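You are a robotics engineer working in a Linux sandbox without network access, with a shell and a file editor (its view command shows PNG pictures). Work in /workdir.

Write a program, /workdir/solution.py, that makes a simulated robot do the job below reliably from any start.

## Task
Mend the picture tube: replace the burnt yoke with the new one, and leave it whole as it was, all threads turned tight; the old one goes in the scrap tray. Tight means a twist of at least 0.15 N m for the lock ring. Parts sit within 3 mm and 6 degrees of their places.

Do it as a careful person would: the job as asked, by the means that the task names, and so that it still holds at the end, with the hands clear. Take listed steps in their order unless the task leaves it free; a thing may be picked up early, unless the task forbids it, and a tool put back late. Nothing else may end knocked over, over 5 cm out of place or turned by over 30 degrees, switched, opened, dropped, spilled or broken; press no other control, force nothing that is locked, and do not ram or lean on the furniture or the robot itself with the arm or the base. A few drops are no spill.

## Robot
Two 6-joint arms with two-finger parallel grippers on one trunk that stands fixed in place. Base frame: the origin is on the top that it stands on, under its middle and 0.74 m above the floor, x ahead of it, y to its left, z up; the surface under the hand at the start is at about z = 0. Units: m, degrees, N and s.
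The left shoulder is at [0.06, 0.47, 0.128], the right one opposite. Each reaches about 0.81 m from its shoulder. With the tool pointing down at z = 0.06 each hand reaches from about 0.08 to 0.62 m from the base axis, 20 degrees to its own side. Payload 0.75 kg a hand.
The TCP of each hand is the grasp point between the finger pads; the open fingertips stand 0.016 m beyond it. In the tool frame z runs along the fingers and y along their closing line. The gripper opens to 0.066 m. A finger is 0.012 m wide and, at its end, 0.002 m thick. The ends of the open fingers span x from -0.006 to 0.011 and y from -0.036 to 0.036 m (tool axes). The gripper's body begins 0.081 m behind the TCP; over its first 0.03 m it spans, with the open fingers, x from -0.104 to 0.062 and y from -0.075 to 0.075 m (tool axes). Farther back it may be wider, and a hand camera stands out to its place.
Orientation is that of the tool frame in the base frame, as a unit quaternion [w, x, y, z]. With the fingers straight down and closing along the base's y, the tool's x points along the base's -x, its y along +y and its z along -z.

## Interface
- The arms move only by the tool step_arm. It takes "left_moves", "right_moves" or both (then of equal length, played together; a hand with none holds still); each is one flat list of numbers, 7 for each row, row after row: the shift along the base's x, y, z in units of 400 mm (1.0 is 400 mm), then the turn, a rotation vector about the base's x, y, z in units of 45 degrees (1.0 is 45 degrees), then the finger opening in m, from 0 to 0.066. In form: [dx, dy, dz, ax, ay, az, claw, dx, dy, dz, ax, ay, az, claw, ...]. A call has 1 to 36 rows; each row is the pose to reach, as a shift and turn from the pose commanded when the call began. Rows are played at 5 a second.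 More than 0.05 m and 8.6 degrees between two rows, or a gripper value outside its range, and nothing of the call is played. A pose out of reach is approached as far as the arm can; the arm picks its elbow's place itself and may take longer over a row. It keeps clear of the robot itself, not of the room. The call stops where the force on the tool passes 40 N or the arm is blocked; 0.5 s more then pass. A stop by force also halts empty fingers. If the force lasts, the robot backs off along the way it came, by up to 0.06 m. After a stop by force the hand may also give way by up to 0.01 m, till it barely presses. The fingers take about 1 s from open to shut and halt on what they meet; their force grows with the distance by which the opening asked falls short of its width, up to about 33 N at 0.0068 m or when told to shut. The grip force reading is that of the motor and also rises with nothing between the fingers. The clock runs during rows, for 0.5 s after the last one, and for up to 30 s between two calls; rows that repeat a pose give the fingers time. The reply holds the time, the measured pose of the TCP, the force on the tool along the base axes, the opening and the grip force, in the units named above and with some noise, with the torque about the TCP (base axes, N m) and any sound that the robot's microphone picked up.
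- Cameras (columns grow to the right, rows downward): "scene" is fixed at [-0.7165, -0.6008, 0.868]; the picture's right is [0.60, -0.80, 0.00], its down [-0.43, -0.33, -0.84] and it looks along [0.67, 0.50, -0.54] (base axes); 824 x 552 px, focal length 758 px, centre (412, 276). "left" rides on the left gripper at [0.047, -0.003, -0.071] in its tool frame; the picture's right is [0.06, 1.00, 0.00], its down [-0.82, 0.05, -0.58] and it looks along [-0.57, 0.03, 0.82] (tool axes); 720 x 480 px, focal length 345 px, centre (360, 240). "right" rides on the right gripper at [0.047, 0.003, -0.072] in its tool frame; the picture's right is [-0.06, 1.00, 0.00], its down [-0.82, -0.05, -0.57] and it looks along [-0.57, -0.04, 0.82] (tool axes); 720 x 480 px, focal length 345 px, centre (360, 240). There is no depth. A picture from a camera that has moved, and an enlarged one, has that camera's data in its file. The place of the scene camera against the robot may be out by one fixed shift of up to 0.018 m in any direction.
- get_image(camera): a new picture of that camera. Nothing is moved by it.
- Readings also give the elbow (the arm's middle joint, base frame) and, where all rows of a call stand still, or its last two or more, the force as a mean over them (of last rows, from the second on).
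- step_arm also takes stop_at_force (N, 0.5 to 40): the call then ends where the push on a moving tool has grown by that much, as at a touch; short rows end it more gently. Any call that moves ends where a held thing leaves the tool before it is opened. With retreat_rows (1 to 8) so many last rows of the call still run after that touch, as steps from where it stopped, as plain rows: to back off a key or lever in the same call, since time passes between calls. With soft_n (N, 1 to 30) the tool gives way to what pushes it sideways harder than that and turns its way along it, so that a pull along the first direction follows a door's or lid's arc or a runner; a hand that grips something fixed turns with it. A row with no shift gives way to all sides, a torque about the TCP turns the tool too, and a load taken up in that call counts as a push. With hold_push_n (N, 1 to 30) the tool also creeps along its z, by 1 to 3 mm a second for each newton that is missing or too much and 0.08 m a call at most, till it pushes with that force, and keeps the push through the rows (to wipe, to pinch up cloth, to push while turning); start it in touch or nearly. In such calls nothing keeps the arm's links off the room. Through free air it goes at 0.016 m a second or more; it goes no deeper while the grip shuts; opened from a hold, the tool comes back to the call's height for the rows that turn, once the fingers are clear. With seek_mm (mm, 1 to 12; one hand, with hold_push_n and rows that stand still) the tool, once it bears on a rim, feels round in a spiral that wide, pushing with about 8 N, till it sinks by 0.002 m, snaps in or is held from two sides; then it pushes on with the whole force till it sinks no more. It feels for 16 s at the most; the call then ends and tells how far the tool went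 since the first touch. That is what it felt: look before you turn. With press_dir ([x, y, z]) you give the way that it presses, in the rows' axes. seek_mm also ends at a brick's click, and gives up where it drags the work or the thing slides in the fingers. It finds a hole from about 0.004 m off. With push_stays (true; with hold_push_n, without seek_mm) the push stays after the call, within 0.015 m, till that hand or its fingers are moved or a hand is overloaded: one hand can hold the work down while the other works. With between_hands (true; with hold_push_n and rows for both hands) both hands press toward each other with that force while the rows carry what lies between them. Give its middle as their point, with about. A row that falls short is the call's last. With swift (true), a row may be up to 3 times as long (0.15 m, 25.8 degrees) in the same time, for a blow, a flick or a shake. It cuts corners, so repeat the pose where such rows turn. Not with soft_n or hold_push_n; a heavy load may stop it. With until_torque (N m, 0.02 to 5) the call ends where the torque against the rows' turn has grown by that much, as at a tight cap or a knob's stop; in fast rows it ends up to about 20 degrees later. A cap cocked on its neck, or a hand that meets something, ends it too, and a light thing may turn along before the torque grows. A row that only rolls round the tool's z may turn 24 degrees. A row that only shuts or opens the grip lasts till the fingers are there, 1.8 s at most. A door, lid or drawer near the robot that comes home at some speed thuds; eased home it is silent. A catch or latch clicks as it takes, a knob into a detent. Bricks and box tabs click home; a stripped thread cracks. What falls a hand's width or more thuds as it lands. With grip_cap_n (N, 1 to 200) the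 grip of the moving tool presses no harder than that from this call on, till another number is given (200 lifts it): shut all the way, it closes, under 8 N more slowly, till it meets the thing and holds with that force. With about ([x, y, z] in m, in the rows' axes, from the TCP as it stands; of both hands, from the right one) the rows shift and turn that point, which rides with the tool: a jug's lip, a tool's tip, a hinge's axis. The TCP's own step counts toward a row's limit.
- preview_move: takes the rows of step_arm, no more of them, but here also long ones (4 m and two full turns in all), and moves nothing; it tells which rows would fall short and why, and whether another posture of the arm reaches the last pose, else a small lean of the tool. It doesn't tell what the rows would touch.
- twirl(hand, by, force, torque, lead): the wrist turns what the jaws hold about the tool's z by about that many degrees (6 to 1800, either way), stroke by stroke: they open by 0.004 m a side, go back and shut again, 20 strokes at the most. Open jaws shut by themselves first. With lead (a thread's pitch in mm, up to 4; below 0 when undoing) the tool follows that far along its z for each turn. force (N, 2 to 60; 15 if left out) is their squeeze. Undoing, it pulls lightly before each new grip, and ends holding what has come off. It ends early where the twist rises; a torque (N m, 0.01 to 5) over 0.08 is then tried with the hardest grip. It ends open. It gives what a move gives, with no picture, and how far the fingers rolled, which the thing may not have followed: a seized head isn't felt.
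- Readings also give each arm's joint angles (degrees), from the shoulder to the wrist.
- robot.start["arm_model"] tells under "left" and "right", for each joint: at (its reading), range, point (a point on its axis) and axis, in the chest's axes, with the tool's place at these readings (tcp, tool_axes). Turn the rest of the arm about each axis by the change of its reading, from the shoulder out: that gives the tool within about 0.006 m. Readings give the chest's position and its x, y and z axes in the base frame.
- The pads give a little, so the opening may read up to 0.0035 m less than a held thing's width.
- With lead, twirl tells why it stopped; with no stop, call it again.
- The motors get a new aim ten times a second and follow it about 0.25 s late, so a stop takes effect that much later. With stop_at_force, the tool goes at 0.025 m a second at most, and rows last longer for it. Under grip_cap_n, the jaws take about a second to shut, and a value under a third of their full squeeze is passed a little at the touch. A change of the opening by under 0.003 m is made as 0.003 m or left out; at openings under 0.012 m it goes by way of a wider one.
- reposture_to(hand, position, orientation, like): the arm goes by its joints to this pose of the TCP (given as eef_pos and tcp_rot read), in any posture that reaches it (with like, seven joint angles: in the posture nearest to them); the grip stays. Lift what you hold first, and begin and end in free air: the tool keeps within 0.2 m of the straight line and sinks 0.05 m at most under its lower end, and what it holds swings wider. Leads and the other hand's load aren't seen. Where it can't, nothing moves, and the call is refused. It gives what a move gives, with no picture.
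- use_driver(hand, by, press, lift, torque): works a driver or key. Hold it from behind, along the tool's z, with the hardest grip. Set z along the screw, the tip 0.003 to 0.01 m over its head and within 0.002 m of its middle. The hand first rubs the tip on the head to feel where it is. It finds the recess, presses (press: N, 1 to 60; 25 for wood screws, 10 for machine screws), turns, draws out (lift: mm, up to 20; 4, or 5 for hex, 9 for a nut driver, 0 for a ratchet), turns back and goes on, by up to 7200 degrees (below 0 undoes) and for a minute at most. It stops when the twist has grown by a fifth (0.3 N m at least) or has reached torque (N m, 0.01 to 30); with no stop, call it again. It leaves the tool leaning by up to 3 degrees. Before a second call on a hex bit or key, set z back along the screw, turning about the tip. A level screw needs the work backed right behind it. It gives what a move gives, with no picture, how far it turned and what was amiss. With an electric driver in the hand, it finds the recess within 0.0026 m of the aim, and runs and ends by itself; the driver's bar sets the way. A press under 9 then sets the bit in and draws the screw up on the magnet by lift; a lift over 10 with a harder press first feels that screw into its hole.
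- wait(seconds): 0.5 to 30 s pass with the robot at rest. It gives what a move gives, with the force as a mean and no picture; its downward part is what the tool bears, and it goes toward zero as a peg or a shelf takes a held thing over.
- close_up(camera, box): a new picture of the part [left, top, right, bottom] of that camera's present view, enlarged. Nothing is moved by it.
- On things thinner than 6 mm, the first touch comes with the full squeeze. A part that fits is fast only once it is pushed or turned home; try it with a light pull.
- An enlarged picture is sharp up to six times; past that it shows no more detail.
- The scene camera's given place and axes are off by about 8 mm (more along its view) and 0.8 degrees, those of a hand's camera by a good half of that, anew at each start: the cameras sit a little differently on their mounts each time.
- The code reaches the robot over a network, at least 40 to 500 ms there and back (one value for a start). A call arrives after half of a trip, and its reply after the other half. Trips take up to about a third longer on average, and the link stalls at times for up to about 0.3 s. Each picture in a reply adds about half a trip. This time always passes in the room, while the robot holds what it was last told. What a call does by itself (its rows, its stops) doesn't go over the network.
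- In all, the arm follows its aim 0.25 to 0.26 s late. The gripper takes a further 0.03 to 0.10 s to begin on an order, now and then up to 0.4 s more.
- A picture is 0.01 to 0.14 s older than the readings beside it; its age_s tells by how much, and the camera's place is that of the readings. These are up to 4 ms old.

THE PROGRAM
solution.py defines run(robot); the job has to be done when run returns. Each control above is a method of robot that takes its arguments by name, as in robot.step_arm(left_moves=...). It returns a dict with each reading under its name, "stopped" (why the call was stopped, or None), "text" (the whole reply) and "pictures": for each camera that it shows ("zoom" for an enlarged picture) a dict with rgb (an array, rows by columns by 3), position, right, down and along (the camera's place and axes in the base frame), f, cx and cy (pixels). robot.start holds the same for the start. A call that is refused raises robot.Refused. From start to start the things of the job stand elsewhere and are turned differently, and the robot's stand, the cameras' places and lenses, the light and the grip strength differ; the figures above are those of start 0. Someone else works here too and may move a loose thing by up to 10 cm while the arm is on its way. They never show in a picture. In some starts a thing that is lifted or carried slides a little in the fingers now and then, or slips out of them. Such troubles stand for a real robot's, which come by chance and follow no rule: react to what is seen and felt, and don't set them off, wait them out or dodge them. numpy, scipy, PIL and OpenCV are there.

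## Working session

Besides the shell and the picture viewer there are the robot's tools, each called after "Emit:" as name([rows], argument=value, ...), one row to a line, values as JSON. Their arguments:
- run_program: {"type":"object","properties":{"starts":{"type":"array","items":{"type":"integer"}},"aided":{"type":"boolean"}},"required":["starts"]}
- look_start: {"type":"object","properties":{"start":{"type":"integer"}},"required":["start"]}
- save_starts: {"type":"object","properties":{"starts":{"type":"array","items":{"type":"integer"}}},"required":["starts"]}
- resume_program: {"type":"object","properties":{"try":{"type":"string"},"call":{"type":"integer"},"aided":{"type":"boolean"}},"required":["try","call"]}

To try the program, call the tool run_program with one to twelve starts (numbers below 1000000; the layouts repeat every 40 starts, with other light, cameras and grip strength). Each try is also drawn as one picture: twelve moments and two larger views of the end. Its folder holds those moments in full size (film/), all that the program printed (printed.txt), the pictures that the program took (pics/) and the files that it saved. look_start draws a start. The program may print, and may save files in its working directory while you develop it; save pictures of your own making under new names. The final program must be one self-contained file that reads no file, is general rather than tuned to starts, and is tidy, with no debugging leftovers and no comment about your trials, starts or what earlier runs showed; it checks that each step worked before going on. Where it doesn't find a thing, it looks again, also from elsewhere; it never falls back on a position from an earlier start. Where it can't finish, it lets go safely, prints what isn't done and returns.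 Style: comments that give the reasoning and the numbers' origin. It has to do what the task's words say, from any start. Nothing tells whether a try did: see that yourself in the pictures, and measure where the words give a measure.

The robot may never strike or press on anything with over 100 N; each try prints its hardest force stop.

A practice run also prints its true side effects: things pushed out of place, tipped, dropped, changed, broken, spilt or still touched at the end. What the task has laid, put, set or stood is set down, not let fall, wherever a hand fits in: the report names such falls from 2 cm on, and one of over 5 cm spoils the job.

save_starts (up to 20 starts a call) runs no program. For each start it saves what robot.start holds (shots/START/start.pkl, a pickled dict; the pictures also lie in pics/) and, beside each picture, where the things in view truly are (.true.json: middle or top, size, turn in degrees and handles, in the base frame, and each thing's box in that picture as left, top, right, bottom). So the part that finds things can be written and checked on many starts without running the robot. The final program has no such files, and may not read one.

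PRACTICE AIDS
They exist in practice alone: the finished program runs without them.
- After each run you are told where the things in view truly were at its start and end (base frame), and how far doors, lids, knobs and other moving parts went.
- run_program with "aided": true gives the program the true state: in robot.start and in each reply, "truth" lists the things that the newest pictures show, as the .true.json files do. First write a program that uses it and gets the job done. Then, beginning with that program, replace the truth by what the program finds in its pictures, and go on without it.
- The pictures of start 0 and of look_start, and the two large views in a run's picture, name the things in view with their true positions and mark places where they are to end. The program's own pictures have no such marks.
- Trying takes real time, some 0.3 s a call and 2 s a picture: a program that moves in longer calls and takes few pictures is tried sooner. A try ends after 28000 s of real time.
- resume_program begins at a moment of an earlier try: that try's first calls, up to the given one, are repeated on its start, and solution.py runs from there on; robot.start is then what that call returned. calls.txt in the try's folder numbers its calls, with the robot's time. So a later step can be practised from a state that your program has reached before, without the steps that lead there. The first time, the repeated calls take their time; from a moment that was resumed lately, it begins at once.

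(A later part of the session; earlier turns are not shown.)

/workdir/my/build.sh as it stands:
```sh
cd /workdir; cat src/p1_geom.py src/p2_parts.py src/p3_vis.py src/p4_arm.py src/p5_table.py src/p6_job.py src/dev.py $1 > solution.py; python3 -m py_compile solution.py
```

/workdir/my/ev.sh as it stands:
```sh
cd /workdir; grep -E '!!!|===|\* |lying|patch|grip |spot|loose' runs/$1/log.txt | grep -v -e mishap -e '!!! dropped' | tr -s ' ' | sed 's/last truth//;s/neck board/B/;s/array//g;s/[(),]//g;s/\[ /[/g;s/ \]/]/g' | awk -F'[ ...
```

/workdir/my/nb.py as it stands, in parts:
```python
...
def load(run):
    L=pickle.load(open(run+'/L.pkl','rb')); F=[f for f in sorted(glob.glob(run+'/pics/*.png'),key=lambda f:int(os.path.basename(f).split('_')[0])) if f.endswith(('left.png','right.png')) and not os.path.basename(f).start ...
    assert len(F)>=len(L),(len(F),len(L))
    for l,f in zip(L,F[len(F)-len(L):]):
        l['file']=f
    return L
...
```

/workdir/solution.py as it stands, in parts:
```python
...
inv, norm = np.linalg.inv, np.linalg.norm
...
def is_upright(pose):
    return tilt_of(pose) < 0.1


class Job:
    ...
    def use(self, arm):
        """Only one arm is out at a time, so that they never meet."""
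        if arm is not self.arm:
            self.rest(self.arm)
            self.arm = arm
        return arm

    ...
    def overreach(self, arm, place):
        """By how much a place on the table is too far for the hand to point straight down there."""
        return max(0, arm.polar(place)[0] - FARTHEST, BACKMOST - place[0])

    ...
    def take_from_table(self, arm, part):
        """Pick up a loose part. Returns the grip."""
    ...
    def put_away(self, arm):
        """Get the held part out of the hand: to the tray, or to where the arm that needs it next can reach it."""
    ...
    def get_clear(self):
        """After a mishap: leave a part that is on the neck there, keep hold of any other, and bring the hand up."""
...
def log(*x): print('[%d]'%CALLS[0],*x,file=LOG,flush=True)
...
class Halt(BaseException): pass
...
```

```bash
cd /workdir; bash my/ev.sh 026_start0 100 260 | head -50; echo; bash my/ev.sh 026_start1 80 200 | head -40; python3 - <<'E'
import pickle
for n in (0,1,3,11):
    S=pickle.load(open(f'runs/026_start{n}/S.pkl','rb')); print(n,[(k,S[k]['lost'],S[k]['part']) for k in sorted(S)][:14])
E
ls runs/026_start0
```

```text
[102] lying new yoke 0.41 0.12 [1 4 13 1 41] [0 5 4 0 4] tilt 137 [207. -105. 186.]
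[123] patch 1.00 1.00 [151. -256. 4.]
[130] lying new yoke 0.90 0.89 [0 4 3 0 63] [0 6 10 0 58] tilt 179 [151. -253. 25.]
[130] * tracked new yoke [151.3 -253.2 47.1] -165.2 T179 w 66.0 |  [0.151 -0.254] 0.0 160.0 180
[130] === on new yoke right
[130] grip new yoke cost 4.01 w 50 heading 121 LEAN 58 tilt 179
[134] lying new yoke 0.69 [0 3 25 2 54] [1.1 -1.6 -2. 0. 0.1 -0.1]
[137] lying new yoke 0.75 [14 6 38 10 70] [-0.3 1.3 -0.7 -0.1 -0.1 -0.]
[140] * gripped new yoke [152.1 -253.5 44.3] 169.5 T180 w 57.0 |  [0.151 -0.253] 0.0 159.0 180
[141] spot ['295 -379 c0.00']
[154] * set down new yoke [295.1 -378.9 30.4] -119.6 T80 w 66.0 |  [0.305 -0.339] -0.018 -125.0 102
[154] === track new yoke
[161] lying new yoke 0.59 0.68 [7 7 27 0 35] [0 11 19 0 31] tilt 103 [305. -338. 27.]
[183] patch 0.97 0.97 [303. -336. 4.]
[191] lying new yoke 0.78 0.70 [27 32 8 33 24] [0 16 25 1 33] tilt 104 [306. -338. 26.]
[191] patch 0.87 0.62 [559. -605. 4.]
[198] lying new yoke 0.37 0.20 [0 0 18 4 26] [0 0 0 0 14] tilt 166 [541. -649. 29.]
[198] patch 0.67 0.42 [655. -265. 4.]
[204] lying new yoke 0.24 0.24 [0 0 14 0 11] [0 0 10 0 11] tilt 135 [668. -231. 31.]
[222] patch 0.99 0.99 [308. -344. 4.]
[229] lying new yoke 0.70 0.84 [0 12 28 0 31] [29 31 8 35 29] tilt 103 [306. -338. 27.]
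[229] patch 0.92 0.72 [543. -613. 4.]
[236] lying new yoke 0.32 0.09 [18 6 4 19 0] [0 0 0 0 8] tilt 136 [529. -630. 30.]
[236] patch 0.99 0.39 [325. -115. 4.]
[242] lying new yoke 0.61 0.07 [6 1 20 0 54] [0 1 0 7 0] tilt 72 [316. -115. 36.]

[80] * gripped new yoke [47.2 -125.9 0.8] 113.8 w 42.2 |  [0.046 -0.125] 0.0 114.0 0
[81] !!! RECOVERED new yoke
[82] !!! DROP new yoke dist 130 foot 175
[88] === track new yoke
[95] lying new yoke 0.84 0.97 [7 38 0 21 14] [0 33 0 28 0] tilt 0 [45. -139. 22.]
[95] * tracked new yoke [44.9 -139.5 0.1] 105.3 w 65.9 |  [0.043 -0.139] 0.0 105.0 0
[95] === on new yoke right
[95] grip new yoke cost 0.17 w 38 heading -135
[98] loose new yoke '0.98' [34 0 31 59 60 60] [-0.6 -0.  0.4 0.1 0.2 -0.5]
[100] loose new yoke '0.78' [41 0 39 33 56 60] [-0.1 -0.1 0.3 0.2 0.4 0.6]
[103] * gripped new yoke [44.3 -139.6 0.7] 105.5 w 41.0 |  [0.043 -0.139] 0.0 105.0 0
[104] !!! RECOVERED new yoke
[107] spot ['240 -280 c0.00']
[108] !!! DROP new yoke dist 77 foot 214
[114] === track new yoke
[120] lying new yoke 0.41 0.39 [0 2 0 16 16] [0 1 0 15 19] tilt 90 [187. -178. 28.]
[141] patch 1.00 1.00 [262. -503. 4.]
[148] lying new yoke 0.82 0.67 [22 8 33 0 58] [2 8 27 4 40] tilt 103 [252. -491. 24.]
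[148] patch 0.94 0.79 [540. -613. 4.]
[154] lying new yoke 0.35 0.02 [0 16 25 6 9] [0 0 0 1 1] tilt 26 [535. -643. 38.]
[154] patch 0.77 0.52 [536. -436. 4.]
[160] lying new yoke 0.45 0.18 [19 2 18 9 18] [2 3 0 3 7] tilt 29 [576. -480. 36.]
[178] patch 0.99 0.99 [259. -499. 4.]
[186] lying new yoke 0.79 0.64 [23 8 30 4 52] [6 8 26 3 39] tilt 103 [252. -491. 24.]
[186] patch 0.91 0.71 [544. -615. 4.]
[192] lying new yoke 0.68 0.12 [0 31 0 9 0] [0 5 0 2 0] tilt 61 [563. -640. 38.]
[192] patch 0.72 0.42 [545. -440. 4.]
[198] lying new yoke 0.43 0.23 [0 0 0 0 26] [0 0 2 0 13] tilt 135 [574. -477. 30.]
0 [(73, False, None), (85, False, 'new yoke'), (130, False, 'new yoke'), (154, np.True_, 'new yoke'), (444, np.True_, 'new yoke'), (453, True, 'new yoke'), (468, True, 'new yoke')]
1 [(70, False, None), (83, False, 'new yoke'), (95, False, 'new yoke'), (109, False, 'new yoke'), (400, True, 'new yoke'), (409, True, 'new yoke'), (424, True, 'new yoke')]
3 [(72, False, None), (108, False, 'neck board'), (118, False, 'neck board'), (139, False, 'neck board'), (142, False, 'neck board'), (171, False, 'neck board'), (174, False, 'neck board'), (194, False, 'neck board'), (198, False, 'neck board'), (218, False, 'neck board'), (221, False, 'neck board'), (253, False, 'neck board'), (256, False, 'neck board'), (285, False, 'neck board')]
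11 [(73, False, None), (102, False, 'neck board'), (175, False, 'lock ring'), (203, False, 'blue ring'), (234, False, 'green ring'), (262, False, 'red ring'), (293, False, 'burnt yoke'), (308, False, 'burnt yoke')]
L.pkl
S.pkl
T.pkl
calls.txt
film.png
log.txt
printed.txt
solution.py
```

```bash
cd /workdir; cat > src/x7.py <<'E'

# ---- stand a tumbled part up again
_restore=restore
def restore(job):
    global RESUME,MAX_CALLS
    RESUME=R=min(STORE,key=lambda S:sum(norm(a['tcp'][:3,3]-SPY[0].start[a['side']+'_eef_pos']) for a in S['arms']))
    if not isinstance(R['lost'],np.ndarray): R['lost']=R['poses'][R['part']] if R['lost'] else None
    _restore(job); MAX_CALLS=R['call']+170
    if job.lost is None: job.get_clear()
    return True
_step=Job.step
def step(self):
    if self.lost is not None or self.arm.load: return _step(self)
    part=self.part
    if is_upright(self.poses[part]): log('!!! UPRIGHT'); raise Halt()
    arm=min(self.arms,key=lambda arm:(self.overreach(arm,self.poses[part][:3,3]),arm is not self.worker))
    log('=== on',part.name,arm.side)
    self.take_from_table(self.use(arm),part); self.put_away(arm)
Job.step=step
E
cat > my/resume2.py <<'E'
import sys,pickle,zlib,base64,os
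os.system('bash /workdir/my/build.sh '+sys.argv[1])
S=[pickle.load(open('runs/'+a.split('@')[0]+'/S.pkl','rb'))[int(a.split('@')[1])] for a in sys.argv[2:]]
open('/workdir/solution.py','a').write("import zlib,base64\nSTORE=pickle.loads(zlib.decompress(base64.b64decode(%r)))\nRESUME=True\n"%base64.b64encode(zlib.compress(pickle.dumps(S))))
E
python3 my/resume2.py src/x7.py 026_start0@154 026_start1@109 026_start3@118 026_start11@308; ls -la solution.py; bash my/ev.sh 026_start11 280 360 | head -20;  bash my/ev.sh 026_start3 100 145 | head -20
```

```text
-rw-r--r-- 1 agent agent 193733 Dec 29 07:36 solution.py
[281] spot ['168 68 c0.00']
[293] loose burnt yoke '0.89' [38 0 34 51 51 60] [-0.3 -0.2 0.5 -0.5 0.6 -1.7]
[293] * set down burnt yoke [168. 67. -0.4] -91.7 w 66.0 |  [0.168 0.067] 0.0 -91.0 0
[293] === on burnt yoke right
[293] grip burnt yoke cost 0.03 w 38 heading 28
[296] loose burnt yoke '0.96' [34 0 36 55 56 60] [-0.1 0.1 0.1 -0.5 0.7 0.1]
[300] loose burnt yoke '0.89' [40 0 35 63 47 60] [-0.1 -0.3 0.1 -0.6 0.7 -0.]
[305] * gripped burnt yoke [167.8 66.7 -0.2] -91.7 w 41.0 |  [0.168 0.067] 0.0 -91.0 0
[306] !!! RECOVERED burnt yoke
[307] !!! DROP burnt yoke dist 85 foot 219
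[313] === track burnt yoke
[325] lying burnt yoke 0.38 0.08 [0 1 8 4 15] [0 0 3 0 3] tilt 121 [120. -97. 186.]
[346] patch 0.92 0.82 [122. 152. 4.]
[355] lying burnt yoke 0.38 0.12 [0 1 10 3 19] [0 0 0 0 8] tilt 64 [124. 194. 40.]
[355] patch 0.89 0.79 [65. 150. 4.]
[108] loose B '0.99' [0 76 49 60] [0.  0.3 -0.1 -0.  -0.  0.1]
[108] * set down B [256.3 -286.5 -1.] 45.1 w 65.9 |  [0.249 -0.276] 0.0 46.0 0
[108] === on B right
[108] grip B cost 0.11 w 22 heading 135
[111] loose B '0.99' [0 66 43 60] [0.3 -0.2 -0.2 -0.  0.1 0.]
[114] loose B '0.98' [0 75 60 60] [0.  -0.1 0.5 -0.  -0.  0.]
[115] * gripped B [256.6 -286.8 -0.7] 45.1 w 26.9 |  [0.25 -0.275] 0.0 46.0 0
[116] !!! RECOVERED B
[117] !!! DROP B dist 138 foot 174
[123] === track B
[130] lying B 0.49 0.15 [21 6 0] [0 0 15] tilt 88 [236. -226. 23.]
[139] lying B 0.67 0.69 [0 48 32] [0 48 27] tilt 168 [310. -208. 17.]
[139] * tracked B [310.1 -209. 0.2] -55.2 w 65.9 |  [0.301 -0.196] -0.005 -55.0 15
[139] === on B right
[139] grip B cost 0.99 w 22 heading 35
[142] loose B None
[142] !!! the B is not where it was
```

Emit:
resume_program(try="026_start0", call=154, aided=true)

```text
start 0: the program ran to its end; ended at 454 s after 38 calls; force stops 0; side effects: none; picture: runs/027_start0/film.png
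truly, at the start (base frame, m): new yoke middle [0.143, -0.3, 0.022], turned 108.0 degrees; red magnet ring middle [0.17, -0.1, 0.133], turned -90.0 degrees; green magnet ring middle [0.17, -0.1, 0.141], turned -90.0 degrees; blue magnet ring middle [0.17, -0.1, 0.149], turned -90.0 degrees; lock ring middle [0.17, -0.1, 0.159], turned -90.0 degrees; neck board middle [0.17, -0.1, 0.186], turned -90.0 degrees; burnt yoke middle [0.17, -0.1, 0.107], turned -90.0 degrees; scrap top [0.09, 0.23, 0.004], turned -90.0 degrees; leaflet middle [0.423, -0.032, 0.133], turned -105.0 degrees; green peg middle [0.37, 0.24, 0.008], turned -169.0 degrees; wire reel middle [0.585, 0.42, 0.015], turned -86.0 degrees
truly, at the end (base frame, m): new yoke middle [0.281, -0.359, 0.022], turned 168.0 degrees; red magnet ring middle [0.17, -0.1, 0.133], turned -90.0 degrees; green magnet ring middle [0.17, -0.1, 0.141], turned -90.0 degrees; blue magnet ring middle [0.17, -0.1, 0.149], turned -90.0 degrees; lock ring middle [0.17, -0.1, 0.159], turned -90.0 degrees; neck board middle [0.17, -0.1, 0.186], turned -90.0 degrees; burnt yoke middle [0.17, -0.1, 0.107], turned -90.0 degrees; scrap top [0.09, 0.23, 0.004], turned -90.0 degrees; parts carton middle [0.585, -0.5, 0.03], turned -88.0 degrees; leaflet middle [0.423, -0.032, 0.133], turned -105.0 degrees; green peg middle [0.37, 0.24, 0.008], turned -169.0 degrees; wire reel middle [0.585, 0.42, 0.015], turned -86.0 degrees
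HALT
```

```bash
cd /workdir; bash my/ev.sh 027_start0
```

```text
[154] === track new yoke
[161] lying new yoke 0.60 0.70 [6 8 28 0 36] [0 13 19 0 33] tilt 103 [305. -338. 26.]
[161] * tracked new yoke [317.6 -355.2 31.5] -144.7 T103 w 66.0 |  [0.305 -0.339] -0.018 -125.0 102
[161] === on new yoke right
[161] grip new yoke cost 2.28 w 37 heading -53 LEAN 35 tilt 103
[165] lying new yoke 0.85 [19 36 1 14 19] [-1.2 1.4 0.9 -0. 0. 0.6]
[167] lying new yoke 0.78 [21 44 0 16 9] [0.1 0.1 -1.4 1.4 1. 0.8]
[169] * gripped new yoke [316.5 -353.8 31.] -143.3 T102 w 41.1 |  [0.306 -0.341] -0.018 -127.0 102
[170] spot ['287 -364 c0.02']
[185] * set down new yoke [288.1 -363.9 1.4] -136.9 T14 w 66.0 |  [0.281 -0.359] 0.0 168.0 0
[185] === track new yoke
[192] lying new yoke 0.96 0.95 [8 36 0 31 0] [2 34 0 33 0] tilt 0 [281. -357. 22.]
[192] * tracked new yoke [281. -357. 0.5] 167.0 w 66.0 |  [0.281 -0.359] 0.0 168.0 0
[192] !!! UPRIGHT
```

Emit:
resume_program(try="026_start1", call=109, aided=true)

```text
start 1: the program ran to its end; ended at 455 s after 99 calls; force stops 0; side effects: none; picture: runs/028_start1/film.png
truly, at the start (base frame, m): new yoke middle [0.046, -0.125, 0.022], turned 114.0 degrees; red magnet ring middle [0.17, -0.1, 0.133], turned -90.0 degrees; green magnet ring middle [0.17, -0.1, 0.141], turned -90.0 degrees; blue magnet ring middle [0.17, -0.1, 0.149], turned -90.0 degrees; lock ring middle [0.17, -0.1, 0.159], turned -90.0 degrees; neck board middle [0.17, -0.1, 0.186], turned -90.0 degrees; burnt yoke middle [0.17, -0.1, 0.107], turned -90.0 degrees; scrap top [0.09, 0.23, 0.004], turned -90.0 degrees; leaflet middle [0.468, -0.013, 0.133], turned -97.0 degrees; green peg middle [0.37, 0.24, 0.008], turned -169.0 degrees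; wire reel middle [0.585, 0.42, 0.015], turned -86.0 degrees
truly, at the end (base frame, m): new yoke middle [0.318, -0.388, 0.022], turned -101.0 degrees; red magnet ring middle [0.17, -0.1, 0.133], turned -90.0 degrees; green magnet ring middle [0.17, -0.1, 0.141], turned -90.0 degrees; blue magnet ring middle [0.17, -0.1, 0.149], turned -90.0 degrees; lock ring middle [0.17, -0.1, 0.159], turned -90.0 degrees; neck board middle [0.17, -0.1, 0.186], turned -90.0 degrees; burnt yoke middle [0.17, -0.1, 0.107], turned -90.0 degrees; scrap top [0.09, 0.23, 0.004], turned -90.0 degrees; parts carton middle [0.585, -0.5, 0.03], turned -88.0 degrees; leaflet middle [0.468, -0.013, 0.133], turned -97.0 degrees; green peg middle [0.37, 0.24, 0.008], turned -169.0 degrees; wire reel middle [0.585, 0.42, 0.015], turned -86.0 degrees
HALT
```

Emit:
resume_program(try="026_start3", call=118, aided=true)

```text
start 3: the program ran to its end; ended at 368 s after 51 calls; force stops 0; side effects: none; picture: runs/029_start3/film.png
truly, at the start (base frame, m): new yoke middle [0.159, -0.234, 0.022], turned -56.0 degrees; red magnet ring middle [0.17, -0.1, 0.133], turned -90.0 degrees; green magnet ring middle [0.17, -0.1, 0.141], turned -90.0 degrees; blue magnet ring middle [0.17, -0.1, 0.149], turned -90.0 degrees; lock ring middle [0.17, -0.1, 0.159], turned -90.0 degrees; neck board middle [0.17, -0.1, 0.186], turned -90.0 degrees; burnt yoke middle [0.17, -0.1, 0.107], turned -90.0 degrees; scrap top [0.09, 0.23, 0.004], turned -90.0 degrees; leaflet middle [0.419, -0.2, 0.133], turned -95.0 degrees; green peg middle [0.37, 0.24, 0.008], turned -169.0 degrees; wire reel middle [0.585, 0.42, 0.015], turned -86.0 degrees
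truly, at the end (base frame, m): new yoke middle [0.159, -0.234, 0.022], turned -56.0 degrees; red magnet ring middle [0.17, -0.1, 0.133], turned -90.0 degrees; green magnet ring middle [0.17, -0.1, 0.141], turned -90.0 degrees; blue magnet ring middle [0.17, -0.1, 0.149], turned -90.0 degrees; lock ring middle [0.17, -0.1, 0.159], turned -90.0 degrees; neck board middle [0.251, -0.277, 0.012], turned 151.0 degrees; burnt yoke middle [0.17, -0.1, 0.107], turned -90.0 degrees; scrap top [0.09, 0.23, 0.004], turned -90.0 degrees; leaflet middle [0.433, -0.201, 0.133], turned -95.0 degrees; green peg middle [0.37, 0.24, 0.008], turned -169.0 degrees; wire reel middle [0.585, 0.42, 0.015], turned -86.0 degrees
HALT
```

```bash
cd /workdir; bash my/ev.sh 028_start1; echo; bash my/ev.sh 029_start3
```

```text
[114] === track new yoke
[120] lying new yoke 0.52 0.47 [0 0 0 0 40] [0 0 0 1 35] tilt 91 [170. -176. 29.]
[141] patch 1.00 1.00 [262. -503. 4.]
[148] lying new yoke 0.73 0.65 [21 9 30 1 46] [1 8 29 4 39] tilt 103 [252. -491. 24.]
[148] * tracked new yoke [265.1 -507.7 29.1] -138.5 T103 w 65.9 |  [0.251 -0.49] -0.018 -160.0 102
[148] === on new yoke right
[148] grip new yoke cost 3.01 w 37 heading -52 LEAN -12 tilt 103
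[151] lying new yoke 0.84 [28 25 10 29 36] [0.5 -0. -0.1 0.6 0.4 -0.2]
[153] lying new yoke 0.81 [25 50 22 39 28] [0. 0.3 -0. -0. -0.3 -0.2]
[155] * gripped new yoke [265.5 -507.4 29.] -139.2 T102 w 47.0 |  [0.253 -0.489] -0.018 -163.0 102
[156] spot ['368 -398 c0.14']
[169] * set down new yoke [368.2 -398.5 24.4] -57.5 T60 w 65.9 |  [0.336 -0.416] -0.018 -82.0 102
[169] === track new yoke
[175] lying new yoke 0.77 0.61 [7 30 18 36 30] [6 7 29 4 40] tilt 102 [337. -416. 24.]
[175] * tracked new yoke [356.3 -405.8 28.5] -64.1 T102 w 65.9 |  [0.336 -0.416] -0.018 -82.0 102
[175] === on new yoke right
[175] grip new yoke cost 2.38 w 37 heading 28 LEAN 12 tilt 102
[179] lying new yoke 0.82 [12 35 8 35 29] [-1.2 -0.5 2.8 0.7 -0.9 -0.7]
[181] lying new yoke 0.64 [2 50 6 21 24] [-0.2 0.2 -0.4 0.4 -1.1 0.]
[185] * gripped new yoke [355. -406.1 30.8] -65.0 T104 w 41.3 |  [0.337 -0.415] -0.018 -77.0 101
[186] spot ['333 -389 c0.02']
[200] * set down new yoke [333.2 -388.8 14.4] -137.6 T34 w 65.9 |  [0.318 -0.388] 0.0 -101.0 0
[200] === track new yoke
[208] lying new yoke 0.92 0.95 [12 36 0 23 0] [8 34 0 33 0] tilt 1 [320. -388. 21.]
[208] * tracked new yoke [319.8 -388. -0.7] -101.3 w 65.9 |  [0.318 -0.388] 0.0 -101.0 0
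[208] !!! UPRIGHT

[123] === track B
[130] lying B 0.47 0.27 [1 2 0 25] [0 2 0 19] tilt 58 [229. -193. 20.]
[139] lying B 0.93 0.91 [0 52 0 60] [0 50 0 56] tilt 14 [310. -208. 16.]
[139] * tracked B [313.3 -208.3 4.] -55.1 T14 w 65.9 |  [0.301 -0.196] -0.005 -55.0 15
[139] === on B right
[139] grip B cost 3.17 w 40 heading -54 LEAN -0 tilt 14
[143] lying B 0.89 [0 67 0 52] [-0.8 -0.3 -0.4 -1.3 -0.8 -0.1]
[146] lying B 0.65 [0 52 0 40] [1. -1. -2.3 -0.9 4.7 0.8]
[152] * gripped B [313.5 -209.6 1.2] -54.0 T10 w 44.9 |  [0.302 -0.196] 0.0 -53.0 0
[153] spot ['256 -288 c0.07']
[169] loose B '0.95' [0 75 40 59] [0.6 -0.1 -0.4 -0.1 0.  0.]
[169] * set down B [257.4 -288.6 -1.2] 149.9 w 65.5 |  [0.251 -0.277] 0.0 151.0 0
[169] !!! UPRIGHT
```

```bash
cd /workdir; ls runs | awk -F_start '{a[$1]=a[$1]" "$2} END{for(k in a) print k":"a[k]}' | sort | tail -16; python3 - <<'E'
import json,glob
for s in range(40):
    T={}
    for f in glob.glob(f'shots/{s}/**/*.true.json',recursive=True):
        d=json.load(open(f)); d=d if isinstance(d,list) else d.get('things',d)
        for t in d:
            if 'centre' in t or 'middle' in t: T[t['name']]=t.get('centre',t.get('middle'))
    print(s,{k:v[:2] for k,v in T.items() if k in('new yoke','leaflet')})
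E
```

```text
014: 1 15 2 22 3 4
015: 4
016: 4
017: 0
018: 0
019: 0
020: 0
021: 1 10 13 14 15 16 2 22 24 3 36 9
022: 11 12 15 17 18 22 3 4 5 6 7 8
023: 5
024: 12 13 14 15 17 2 22 27 3 36 7 9
025: 0 1 11 15 22 3 36 4 5 6 7 8
026: 0 1 11 15 22 3 36 4 5 6 7 8
027: 0
028: 1
029: 3
0 {'new yoke': [0.143, -0.3], 'leaflet': [0.423, -0.032]}
1 {'new yoke': [0.046, -0.125], 'leaflet': [0.468, -0.013]}
2 {'new yoke': [0.2, -0.24], 'leaflet': [0.382, -0.206]}
3 {'new yoke': [0.159, -0.234], 'leaflet': [0.419, -0.2]}
4 {'new yoke': [0.145, -0.262], 'leaflet': [0.438, -0.148]}
5 {'new yoke': [0.132, -0.274], 'leaflet': [0.412, -0.183]}
6 {'new yoke': [0.138, -0.267], 'leaflet': [0.384, -0.158]}
7 {'new yoke': [0.18, -0.288], 'leaflet': [0.459, -0.164]}
8 {'new yoke': [0.175, -0.284], 'leaflet': [0.415, -0.037]}
9 {'new yoke': [0.087, -0.249], 'leaflet': [0.416, -0.16]}
10 {'new yoke': [0.155, -0.236], 'leaflet': [0.393, -0.196]}
11 {'new yoke': [0.149, -0.305], 'leaflet': [0.479, -0.196]}
12 {'new yoke': [0.032, -0.265], 'leaflet': [0.437, -0.051]}
13 {'new yoke': [0.121, -0.246], 'leaflet': [0.418, -0.121]}
14 {'new yoke': [0.2, -0.257], 'leaflet': [0.465, -0.133]}
15 {'new yoke': [0.227, 0.232]}
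16 {'new yoke': [0.127, -0.343], 'leaflet': [0.394, -0.062]}
17 {'new yoke': [0.103, -0.281], 'leaflet': [0.358, -0.093]}
18 {'new yoke': [0.179, -0.297], 'leaflet': [0.374, -0.105]}
19 {'new yoke': [0.067, -0.261], 'leaflet': [0.42, -0.08]}
20 {'new yoke': [0.094, -0.318]}
21 {'new yoke': [0.098, -0.244], 'leaflet': [0.465, -0.157]}
22 {'new yoke': [0.273, 0.251]}
23 {'new yoke': [0.15, -0.331], 'leaflet': [0.463, -0.183]}
24 {'new yoke': [0.202, -0.231], 'leaflet': [0.425, -0.147]}
25 {'new yoke': [0.096, -0.308], 'leaflet': [0.508, -0.184]}
26 {'new yoke': [0.113, -0.296], 'leaflet': [0.396, -0.131]}
27 {'new yoke': [0.121, -0.24], 'leaflet': [0.46, -0.155]}
28 {'new yoke': [0.048, -0.306], 'leaflet': [0.425, -0.024]}
29 {'new yoke': [0.126, -0.282], 'leaflet': [0.434, -0.152]}
30 {'new yoke': [0.028, -0.234], 'leaflet': [0.437, -0.109]}
31 {'new yoke': [0.162, -0.332], 'leaflet': [0.459, -0.119]}
32 {'new yoke': [0.113, -0.251], 'leaflet': [0.48, -0.09]}
33 {'new yoke': [0.085, -0.328], 'leaflet': [0.431, -0.06]}
34 {'new yoke': [0.179, -0.286], 'leaflet': [0.42, -0.017]}
35 {'new yoke': [0.117, -0.27], 'leaflet': [0.437, -0.135]}
36 {'new yoke': [0.257, 0.324]}
37 {'new yoke': [0.056, -0.272], 'leaflet': [0.453, -0.078]}
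38 {'new yoke': [0.089, -0.264], 'leaflet': [0.393, -0.077]}
39 {'new yoke': [0.035, -0.219], 'leaflet': [0.498, -0.115]}
```

```bash
cd /workdir; bash my/build.sh; python3 my/names.py solution.py; rm -rf my/src_030; cp -r src my/src_030; tail -3 solution.py
```

```text
unused local straight way
unused local search_lying tilts
unused local travel at
unused local search_table room
unused local note name
unused globals ['_']
unused methods [] unused attrs {'__init__'}
        job=JOB[0]
        pickle.dump(PICS,open('L.pkl','wb')); pickle.dump(job.table.votes,open('T.pkl','wb'))
        pickle.dump(STATES,open('S.pkl','wb'))
```

Emit:
run_program(starts=[59,60,61,63,65,68,70,73,74,76,77,79], aided=false)

```text
start 59: the program ran to its end; ended at 1190 s after 570 calls; force stops 0; side effects: none; picture: runs/030_start59/film.png
truly, at the start (base frame, m): new yoke middle [0.067, -0.261, 0.022], turned -46.0 degrees; red magnet ring middle [0.17, -0.1, 0.133], turned -90.0 degrees; green magnet ring middle [0.17, -0.1, 0.141], turned -90.0 degrees; blue magnet ring middle [0.17, -0.1, 0.149], turned -90.0 degrees; lock ring middle [0.17, -0.1, 0.159], turned -90.0 degrees; neck board middle [0.17, -0.1, 0.186], turned -90.0 degrees; burnt yoke middle [0.17, -0.1, 0.107], turned -90.0 degrees; scrap top [0.09, 0.23, 0.004], turned -90.0 degrees; green peg middle [0.37, 0.24, 0.008], turned -169.0 degrees; leaflet middle [0.42, -0.08, 0.133], turned -88.0 degrees; wire reel middle [0.585, 0.42, 0.015], turned -86.0 degrees
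truly, at the end (base frame, m): new yoke middle [0.17, -0.099, 0.107], turned -89.0 degrees; red magnet ring middle [0.171, -0.1, 0.133], turned -90.0 degrees; green magnet ring middle [0.17, -0.1, 0.141], turned -90.0 degrees; blue magnet ring middle [0.17, -0.1, 0.149], turned -90.0 degrees; lock ring middle [0.17, -0.1, 0.159], turned -102.0 degrees; neck board middle [0.17, -0.1, 0.186], turned -90.0 degrees; burnt yoke middle [0.092, 0.227, 0.026], turned -91.0 degrees; scrap top [0.09, 0.23, 0.004], turned -90.0 degrees; green peg middle [0.37, 0.24, 0.008], turned -169.0 degrees; wire reel middle [0.585, 0.42, 0.015], turned -86.0 degrees; parts carton middle [0.585, -0.5, 0.03], turned -88.0 degrees
The picture tube is mended.

start 60: the program ran to its end; ended at 1061 s after 629 calls; force stops 0; side effects: none; picture: runs/030_start60/film.png
truly, at the start (base frame, m): new yoke middle [0.094, -0.318, 0.022], turned -43.0 degrees; red magnet ring middle [0.17, -0.1, 0.133], turned -90.0 degrees; green magnet ring middle [0.17, -0.1, 0.141], turned -90.0 degrees; blue magnet ring middle [0.17, -0.1, 0.149], turned -90.0 degrees; lock ring middle [0.17, -0.1, 0.159], turned -90.0 degrees; neck board middle [0.17, -0.1, 0.186], turned -90.0 degrees; burnt yoke middle [0.17, -0.1, 0.107], turned -90.0 degrees; scrap top [0.09, 0.23, 0.004], turned -90.0 degrees; leaflet middle [0.491, -0.051, 0.133], turned -89.0 degrees; green peg middle [0.37, 0.24, 0.008], turned -169.0 degrees; wire reel middle [0.585, 0.42, 0.015], turned -86.0 degrees
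truly, at the end (base frame, m): new yoke middle [0.17, -0.099, 0.107], turned -90.0 degrees; red magnet ring middle [0.17, -0.1, 0.133], turned -91.0 degrees; green magnet ring middle [0.17, -0.099, 0.141], turned -90.0 degrees; blue magnet ring middle [0.17, -0.1, 0.149], turned -90.0 degrees; lock ring middle [0.17, -0.1, 0.159], turned -85.0 degrees; neck board middle [0.17, -0.1, 0.186], turned -90.0 degrees; burnt yoke middle [0.091, 0.229, 0.026], turned -104.0 degrees; scrap top [0.09, 0.23, 0.004], turned -90.0 degrees; green peg middle [0.37, 0.24, 0.008], turned -169.0 degrees; parts carton middle [0.585, -0.5, 0.03], turned -88.0 degrees; wire reel middle [0.585, 0.42, 0.015], turned -86.0 degrees
The picture tube is mended.

start 61: the program ran to its end; ended at 1223 s after 607 calls; force stops 0; side effects: none; picture: runs/030_start61/film.png
truly, at the start (base frame, m): new yoke middle [0.098, -0.244, 0.022], turned -7.0 degrees; red magnet ring middle [0.17, -0.1, 0.133], turned -90.0 degrees; green magnet ring middle [0.17, -0.1, 0.141], turned -90.0 degrees; blue magnet ring middle [0.17, -0.1, 0.149], turned -90.0 degrees; lock ring middle [0.17, -0.1, 0.159], turned -90.0 degrees; neck board middle [0.17, -0.1, 0.186], turned -90.0 degrees; burnt yoke middle [0.17, -0.1, 0.107], turned -90.0 degrees; scrap top [0.09, 0.23, 0.004], turned -90.0 degrees; leaflet middle [0.465, -0.156, 0.133], turned -109.0 degrees; green peg middle [0.37, 0.24, 0.008], turned -169.0 degrees; wire reel middle [0.585, 0.42, 0.015], turned -86.0 degrees
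truly, at the end (base frame, m): new yoke middle [0.17, -0.099, 0.107], turned -90.0 degrees; red magnet ring middle [0.17, -0.099, 0.133], turned -91.0 degrees; green magnet ring middle [0.17, -0.099, 0.141], turned -91.0 degrees; blue magnet ring middle [0.17, -0.099, 0.149], turned -91.0 degrees; lock ring middle [0.17, -0.1, 0.159], turned -83.0 degrees; neck board middle [0.17, -0.1, 0.186], turned -90.0 degrees; burnt yoke middle [0.092, 0.231, 0.026], turned -15.0 degrees; scrap top [0.09, 0.23, 0.004], turned -90.0 degrees; green peg middle [0.37, 0.24, 0.008], turned -169.0 degrees; parts carton middle [0.585, -0.5, 0.03], turned -88.0 degrees; wire reel middle [0.585, 0.42, 0.015], turned -86.0 degrees; leaflet middle [0.465, -0.156, 0.133], turned -109.0 degrees
The picture tube is mended.

start 63: the program ran to its end; ended at 1200 s after 680 calls; force stops 0; side effects: none; picture: runs/030_start63/film.png
truly, at the start (base frame, m): new yoke middle [0.15, -0.331, 0.022], turned 93.0 degrees; red magnet ring middle [0.17, -0.1, 0.133], turned -90.0 degrees; green magnet ring middle [0.17, -0.1, 0.141], turned -90.0 degrees; blue magnet ring middle [0.17, -0.1, 0.149], turned -90.0 degrees; lock ring middle [0.17, -0.1, 0.159], turned -90.0 degrees; neck board middle [0.17, -0.1, 0.186], turned -90.0 degrees; burnt yoke middle [0.17, -0.1, 0.107], turned -90.0 degrees; scrap top [0.09, 0.23, 0.004], turned -90.0 degrees; leaflet middle [0.463, -0.183, 0.133], turned -88.0 degrees; green peg middle [0.37, 0.24, 0.008], turned -169.0 degrees; wire reel middle [0.585, 0.42, 0.015], turned -86.0 degrees
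truly, at the end (base frame, m): new yoke middle [0.17, -0.099, 0.107], turned -90.0 degrees; red magnet ring middle [0.17, -0.1, 0.133], turned -90.0 degrees; green magnet ring middle [0.17, -0.1, 0.141], turned -90.0 degrees; blue magnet ring middle [0.17, -0.1, 0.149], turned -90.0 degrees; lock ring middle [0.17, -0.1, 0.159], turned -86.0 degrees; neck board middle [0.17, -0.1, 0.186], turned -90.0 degrees; burnt yoke middle [0.095, 0.224, 0.026], turned -91.0 degrees; scrap top [0.09, 0.23, 0.004], turned -90.0 degrees; green peg middle [0.37, 0.24, 0.008], turned -169.0 degrees; leaflet middle [0.463, -0.183, 0.133], turned -88.0 degrees; parts carton middle [0.585, -0.5, 0.03], turned -88.0 degrees; wire reel middle [0.585, 0.42, 0.015], turned -86.0 degrees
Trying again: the new yoke slipped out of the fingers.
The picture tube is mended.

start 65: the program ran to its end; ended at 1120 s after 571 calls; force stops 0; side effects: none; picture: runs/030_start65/film.png
truly, at the start (base frame, m): new yoke middle [0.096, -0.308, 0.022], turned -161.0 degrees; red magnet ring middle [0.17, -0.1, 0.133], turned -90.0 degrees; green magnet ring middle [0.17, -0.1, 0.141], turned -90.0 degrees; blue magnet ring middle [0.17, -0.1, 0.149], turned -90.0 degrees; lock ring middle [0.17, -0.1, 0.159], turned -90.0 degrees; neck board middle [0.17, -0.1, 0.186], turned -90.0 degrees; burnt yoke middle [0.17, -0.1, 0.107], turned -90.0 degrees; scrap top [0.09, 0.23, 0.004], turned -90.0 degrees; leaflet middle [0.508, -0.184, 0.133], turned -79.0 degrees; green peg middle [0.37, 0.24, 0.008], turned -169.0 degrees; wire reel middle [0.585, 0.42, 0.015], turned -86.0 degrees
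truly, at the end (base frame, m): new yoke middle [0.17, -0.099, 0.107], turned -90.0 degrees; red magnet ring middle [0.169, -0.1, 0.133], turned -90.0 degrees; green magnet ring middle [0.17, -0.1, 0.141], turned -90.0 degrees; blue magnet ring middle [0.17, -0.1, 0.149], turned -90.0 degrees; lock ring middle [0.17, -0.1, 0.159], turned -100.0 degrees; neck board middle [0.17, -0.1, 0.186], turned -90.0 degrees; burnt yoke middle [0.094, 0.227, 0.026], turned -90.0 degrees; scrap top [0.09, 0.23, 0.004], turned -90.0 degrees; green peg middle [0.37, 0.24, 0.008], turned -169.0 degrees; parts carton middle [0.585, -0.5, 0.03], turned -88.0 degrees; leaflet middle [0.508, -0.184, 0.133], turned -79.0 degrees
The picture tube is mended.

start 68: the program ran to its end; ended at 1229 s after 622 calls; force stops 0; side effects: none; picture: runs/030_start68/film.png
truly, at the start (base frame, m): new yoke middle [0.048, -0.306, 0.022], turned 58.0 degrees; red magnet ring middle [0.17, -0.1, 0.133], turned -90.0 degrees; green magnet ring middle [0.17, -0.1, 0.141], turned -90.0 degrees; blue magnet ring middle [0.17, -0.1, 0.149], turned -90.0 degrees; lock ring middle [0.17, -0.1, 0.159], turned -90.0 degrees; neck board middle [0.17, -0.1, 0.186], turned -90.0 degrees; burnt yoke middle [0.17, -0.1, 0.107], turned -90.0 degrees; scrap top [0.09, 0.23, 0.004], turned -90.0 degrees; leaflet middle [0.425, -0.024, 0.133], turned -88.0 degrees; green peg middle [0.37, 0.24, 0.008], turned -169.0 degrees; wire reel middle [0.585, 0.42, 0.015], turned -86.0 degrees
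truly, at the end (base frame, m): new yoke middle [0.171, -0.1, 0.107], turned -91.0 degrees; red magnet ring middle [0.17, -0.1, 0.133], turned -90.0 degrees; green magnet ring middle [0.17, -0.1, 0.141], turned -90.0 degrees; blue magnet ring middle [0.17, -0.1, 0.149], turned -90.0 degrees; lock ring middle [0.17, -0.1, 0.159], turned -87.0 degrees; neck board middle [0.17, -0.1, 0.186], turned -90.0 degrees; burnt yoke middle [0.09, 0.227, 0.026], turned -105.0 degrees; scrap top [0.09, 0.23, 0.004], turned -90.0 degrees; green peg middle [0.37, 0.24, 0.008], turned -169.0 degrees; parts carton middle [0.585, -0.5, 0.03], turned -88.0 degrees; wire reel middle [0.585, 0.42, 0.015], turned -86.0 degrees
Trying again: the right arm did not get through.
The picture tube is mended.

start 70: the program ran to its end; ended at 1114 s after 594 calls; force stops 0; side effects: none; picture: runs/030_start70/film.png
truly, at the start (base frame, m): new yoke middle [0.028, -0.234, 0.022], turned 62.0 degrees; red magnet ring middle [0.17, -0.1, 0.133], turned -90.0 degrees; green magnet ring middle [0.17, -0.1, 0.141], turned -90.0 degrees; blue magnet ring middle [0.17, -0.1, 0.149], turned -90.0 degrees; lock ring middle [0.17, -0.1, 0.159], turned -90.0 degrees; neck board middle [0.17, -0.1, 0.186], turned -90.0 degrees; burnt yoke middle [0.17, -0.1, 0.107], turned -90.0 degrees; scrap top [0.09, 0.23, 0.004], turned -90.0 degrees; leaflet middle [0.437, -0.109, 0.133], turned -92.0 degrees; green peg middle [0.37, 0.24, 0.008], turned -169.0 degrees; wire reel middle [0.585, 0.42, 0.015], turned -86.0 degrees
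truly, at the end (base frame, m): new yoke middle [0.17, -0.099, 0.107], turned -90.0 degrees; red magnet ring middle [0.17, -0.1, 0.133], turned -90.0 degrees; green magnet ring middle [0.169, -0.1, 0.141], turned -90.0 degrees; blue magnet ring middle [0.17, -0.1, 0.149], turned -90.0 degrees; lock ring middle [0.17, -0.1, 0.159], turned -102.0 degrees; neck board middle [0.17, -0.1, 0.186], turned -90.0 degrees; burnt yoke middle [0.093, 0.229, 0.026], turned -106.0 degrees; scrap top [0.09, 0.23, 0.004], turned -90.0 degrees; green peg middle [0.37, 0.24, 0.008], turned -169.0 degrees; parts carton middle [0.585, -0.5, 0.03], turned -88.0 degrees; wire reel middle [0.585, 0.42, 0.015], turned -86.0 degrees
The picture tube is mended.

start 73: the program ran to its end; ended at 1099 s after 599 calls; force stops 0; side effects: none; picture: runs/030_start73/film.png
truly, at the start (base frame, m): new yoke middle [0.085, -0.328, 0.022], turned 164.0 degrees; red magnet ring middle [0.17, -0.1, 0.133], turned -90.0 degrees; green magnet ring middle [0.17, -0.1, 0.141], turned -90.0 degrees; blue magnet ring middle [0.17, -0.1, 0.149], turned -90.0 degrees; lock ring middle [0.17, -0.1, 0.159], turned -90.0 degrees; neck board middle [0.17, -0.1, 0.186], turned -90.0 degrees; burnt yoke middle [0.17, -0.1, 0.107], turned -90.0 degrees; scrap top [0.09, 0.23, 0.004], turned -90.0 degrees; green peg middle [0.37, 0.24, 0.008], turned -169.0 degrees; leaflet middle [0.431, -0.06, 0.133], turned -73.0 degrees; wire reel middle [0.585, 0.42, 0.015], turned -86.0 degrees
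truly, at the end (base frame, m): new yoke middle [0.17, -0.099, 0.107], turned -90.0 degrees; red magnet ring middle [0.17, -0.101, 0.133], turned -90.0 degrees; green magnet ring middle [0.17, -0.101, 0.141], turned -90.0 degrees; blue magnet ring middle [0.17, -0.099, 0.149], turned -91.0 degrees; lock ring middle [0.17, -0.1, 0.159], turned -99.0 degrees; neck board middle [0.17, -0.1, 0.186], turned -90.0 degrees; burnt yoke middle [0.091, 0.226, 0.026], turned -105.0 degrees; scrap top [0.09, 0.23, 0.004], turned -90.0 degrees; green peg middle [0.37, 0.24, 0.008], turned -169.0 degrees; parts carton middle [0.585, -0.5, 0.03], turned -88.0 degrees; wire reel middle [0.585, 0.42, 0.015], turned -86.0 degrees
The picture tube is mended.

start 74: the program ran to its end; ended at 1051 s after 614 calls; force stops 0; side effects: none; picture: runs/030_start74/film.png
truly, at the start (base frame, m): new yoke middle [0.179, -0.286, 0.022], turned 61.0 degrees; red magnet ring middle [0.17, -0.1, 0.133], turned -90.0 degrees; green magnet ring middle [0.17, -0.1, 0.141], turned -90.0 degrees; blue magnet ring middle [0.17, -0.1, 0.149], turned -90.0 degrees; lock ring middle [0.17, -0.1, 0.159], turned -90.0 degrees; neck board middle [0.17, -0.1, 0.186], turned -90.0 degrees; burnt yoke middle [0.17, -0.1, 0.107], turned -90.0 degrees; scrap top [0.09, 0.23, 0.004], turned -90.0 degrees; leaflet middle [0.42, -0.017, 0.133], turned -99.0 degrees; green peg middle [0.37, 0.24, 0.008], turned -169.0 degrees; wire reel middle [0.585, 0.42, 0.015], turned -86.0 degrees
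truly, at the end (base frame, m): new yoke middle [0.17, -0.099, 0.107], turned -90.0 degrees; red magnet ring middle [0.17, -0.101, 0.133], turned -91.0 degrees; green magnet ring middle [0.17, -0.1, 0.141], turned -91.0 degrees; blue magnet ring middle [0.17, -0.1, 0.149], turned -91.0 degrees; lock ring middle [0.17, -0.1, 0.159], turned -102.0 degrees; neck board middle [0.17, -0.1, 0.186], turned -90.0 degrees; burnt yoke middle [0.092, 0.23, 0.026], turned -90.0 degrees; scrap top [0.09, 0.23, 0.004], turned -90.0 degrees; green peg middle [0.37, 0.24, 0.008], turned -169.0 degrees; parts carton middle [0.585, -0.5, 0.03], turned -88.0 degrees; wire reel middle [0.585, 0.42, 0.015], turned -86.0 degrees
The picture tube is mended.

start 76: the program ran to its end; ended at 926 s after 566 calls; force stops 0; side effects: none; picture: runs/030_start76/film.png
truly, at the start (base frame, m): new yoke middle [0.257, 0.324, 0.022], turned 144.0 degrees; red magnet ring middle [0.13, 0.0, 0.133], turned 90.0 degrees; green magnet ring middle [0.13, 0.0, 0.141], turned 90.0 degrees; blue magnet ring middle [0.13, 0.0, 0.149], turned 90.0 degrees; neck board middle [0.13, 0.0, 0.186], turned 90.0 degrees; burnt yoke middle [0.13, 0.0, 0.107], turned 90.0 degrees; scrap top [0.21, -0.33, 0.004], turned 90.0 degrees; scrap tray middle [0.21, -0.33, 0.015], turned 90.0 degrees
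truly, at the end (base frame, m): new yoke middle [0.131, 0.0, 0.107], turned 91.0 degrees; red magnet ring middle [0.13, 0.0, 0.133], turned 90.0 degrees; green magnet ring middle [0.131, 0.0, 0.141], turned 91.0 degrees; blue magnet ring middle [0.13, 0.0, 0.149], turned 90.0 degrees; neck board middle [0.13, 0.0, 0.186], turned 90.0 degrees; burnt yoke middle [0.21, -0.331, 0.026], turned 61.0 degrees; scrap top [0.21, -0.33, 0.004], turned 90.0 degrees; scrap tray middle [0.21, -0.33, 0.015], turned 90.0 degrees
The picture tube is mended.

start 77: the program ran to its end; ended at 983 s after 586 calls; force stops 0; side effects: none; picture: runs/030_start77/film.png
truly, at the start (base frame, m): new yoke middle [0.056, -0.272, 0.022], turned 162.0 degrees; red magnet ring middle [0.17, -0.1, 0.133], turned -90.0 degrees; green magnet ring middle [0.17, -0.1, 0.141], turned -90.0 degrees; blue magnet ring middle [0.17, -0.1, 0.149], turned -90.0 degrees; lock ring middle [0.17, -0.1, 0.159], turned -90.0 degrees; neck board middle [0.17, -0.1, 0.186], turned -90.0 degrees; burnt yoke middle [0.17, -0.1, 0.107], turned -90.0 degrees; scrap top [0.09, 0.23, 0.004], turned -90.0 degrees; leaflet middle [0.453, -0.078, 0.133], turned -81.0 degrees; green peg middle [0.37, 0.24, 0.008], turned -169.0 degrees; wire reel middle [0.585, 0.42, 0.015], turned -86.0 degrees
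truly, at the end (base frame, m): new yoke middle [0.17, -0.1, 0.107], turned -90.0 degrees; red magnet ring middle [0.171, -0.1, 0.133], turned -89.0 degrees; green magnet ring middle [0.17, -0.101, 0.141], turned -91.0 degrees; blue magnet ring middle [0.17, -0.1, 0.149], turned -90.0 degrees; lock ring middle [0.17, -0.1, 0.159], turned -100.0 degrees; neck board middle [0.17, -0.1, 0.186], turned -90.0 degrees; burnt yoke middle [0.092, 0.23, 0.026], turned -105.0 degrees; scrap top [0.09, 0.23, 0.004], turned -90.0 degrees; green peg middle [0.37, 0.24, 0.008], turned -169.0 degrees; parts carton middle [0.585, -0.5, 0.03], turned -88.0 degrees; wire reel middle [0.585, 0.42, 0.015], turned -86.0 degrees
The picture tube is mended.

start 79: the program ran to its end; ended at 1055 s after 621 calls; force stops 0; side effects: none; picture: runs/030_start79/film.png
truly, at the start (base frame, m): new yoke middle [0.035, -0.219, 0.022], turned 120.0 degrees; red magnet ring middle [0.17, -0.1, 0.133], turned -90.0 degrees; green magnet ring middle [0.17, -0.1, 0.141], turned -90.0 degrees; blue magnet ring middle [0.17, -0.1, 0.149], turned -90.0 degrees; lock ring middle [0.17, -0.1, 0.159], turned -90.0 degrees; neck board middle [0.17, -0.1, 0.186], turned -90.0 degrees; burnt yoke middle [0.17, -0.1, 0.107], turned -90.0 degrees; scrap top [0.09, 0.23, 0.004], turned -90.0 degrees; leaflet middle [0.498, -0.115, 0.133], turned -82.0 degrees; green peg middle [0.37, 0.24, 0.008], turned -169.0 degrees; wire reel middle [0.585, 0.42, 0.015], turned -86.0 degrees
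truly, at the end (base frame, m): new yoke middle [0.17, -0.099, 0.107], turned -90.0 degrees; red magnet ring middle [0.17, -0.101, 0.133], turned -90.0 degrees; green magnet ring middle [0.17, -0.1, 0.141], turned -90.0 degrees; blue magnet ring middle [0.17, -0.1, 0.149], turned -89.0 degrees; lock ring middle [0.17, -0.1, 0.159], turned -101.0 degrees; neck board middle [0.17, -0.1, 0.186], turned -90.0 degrees; burnt yoke middle [0.093, 0.229, 0.026], turned -105.0 degrees; scrap top [0.09, 0.23, 0.004], turned -90.0 degrees; green peg middle [0.37, 0.24, 0.008], turned -169.0 degrees; parts carton middle [0.585, -0.5, 0.03], turned -88.0 degrees; wire reel middle [0.585, 0.42, 0.015], turned -86.0 degrees
Trying again: the new yoke slipped out of the fingers.
The picture tube is mended.
```

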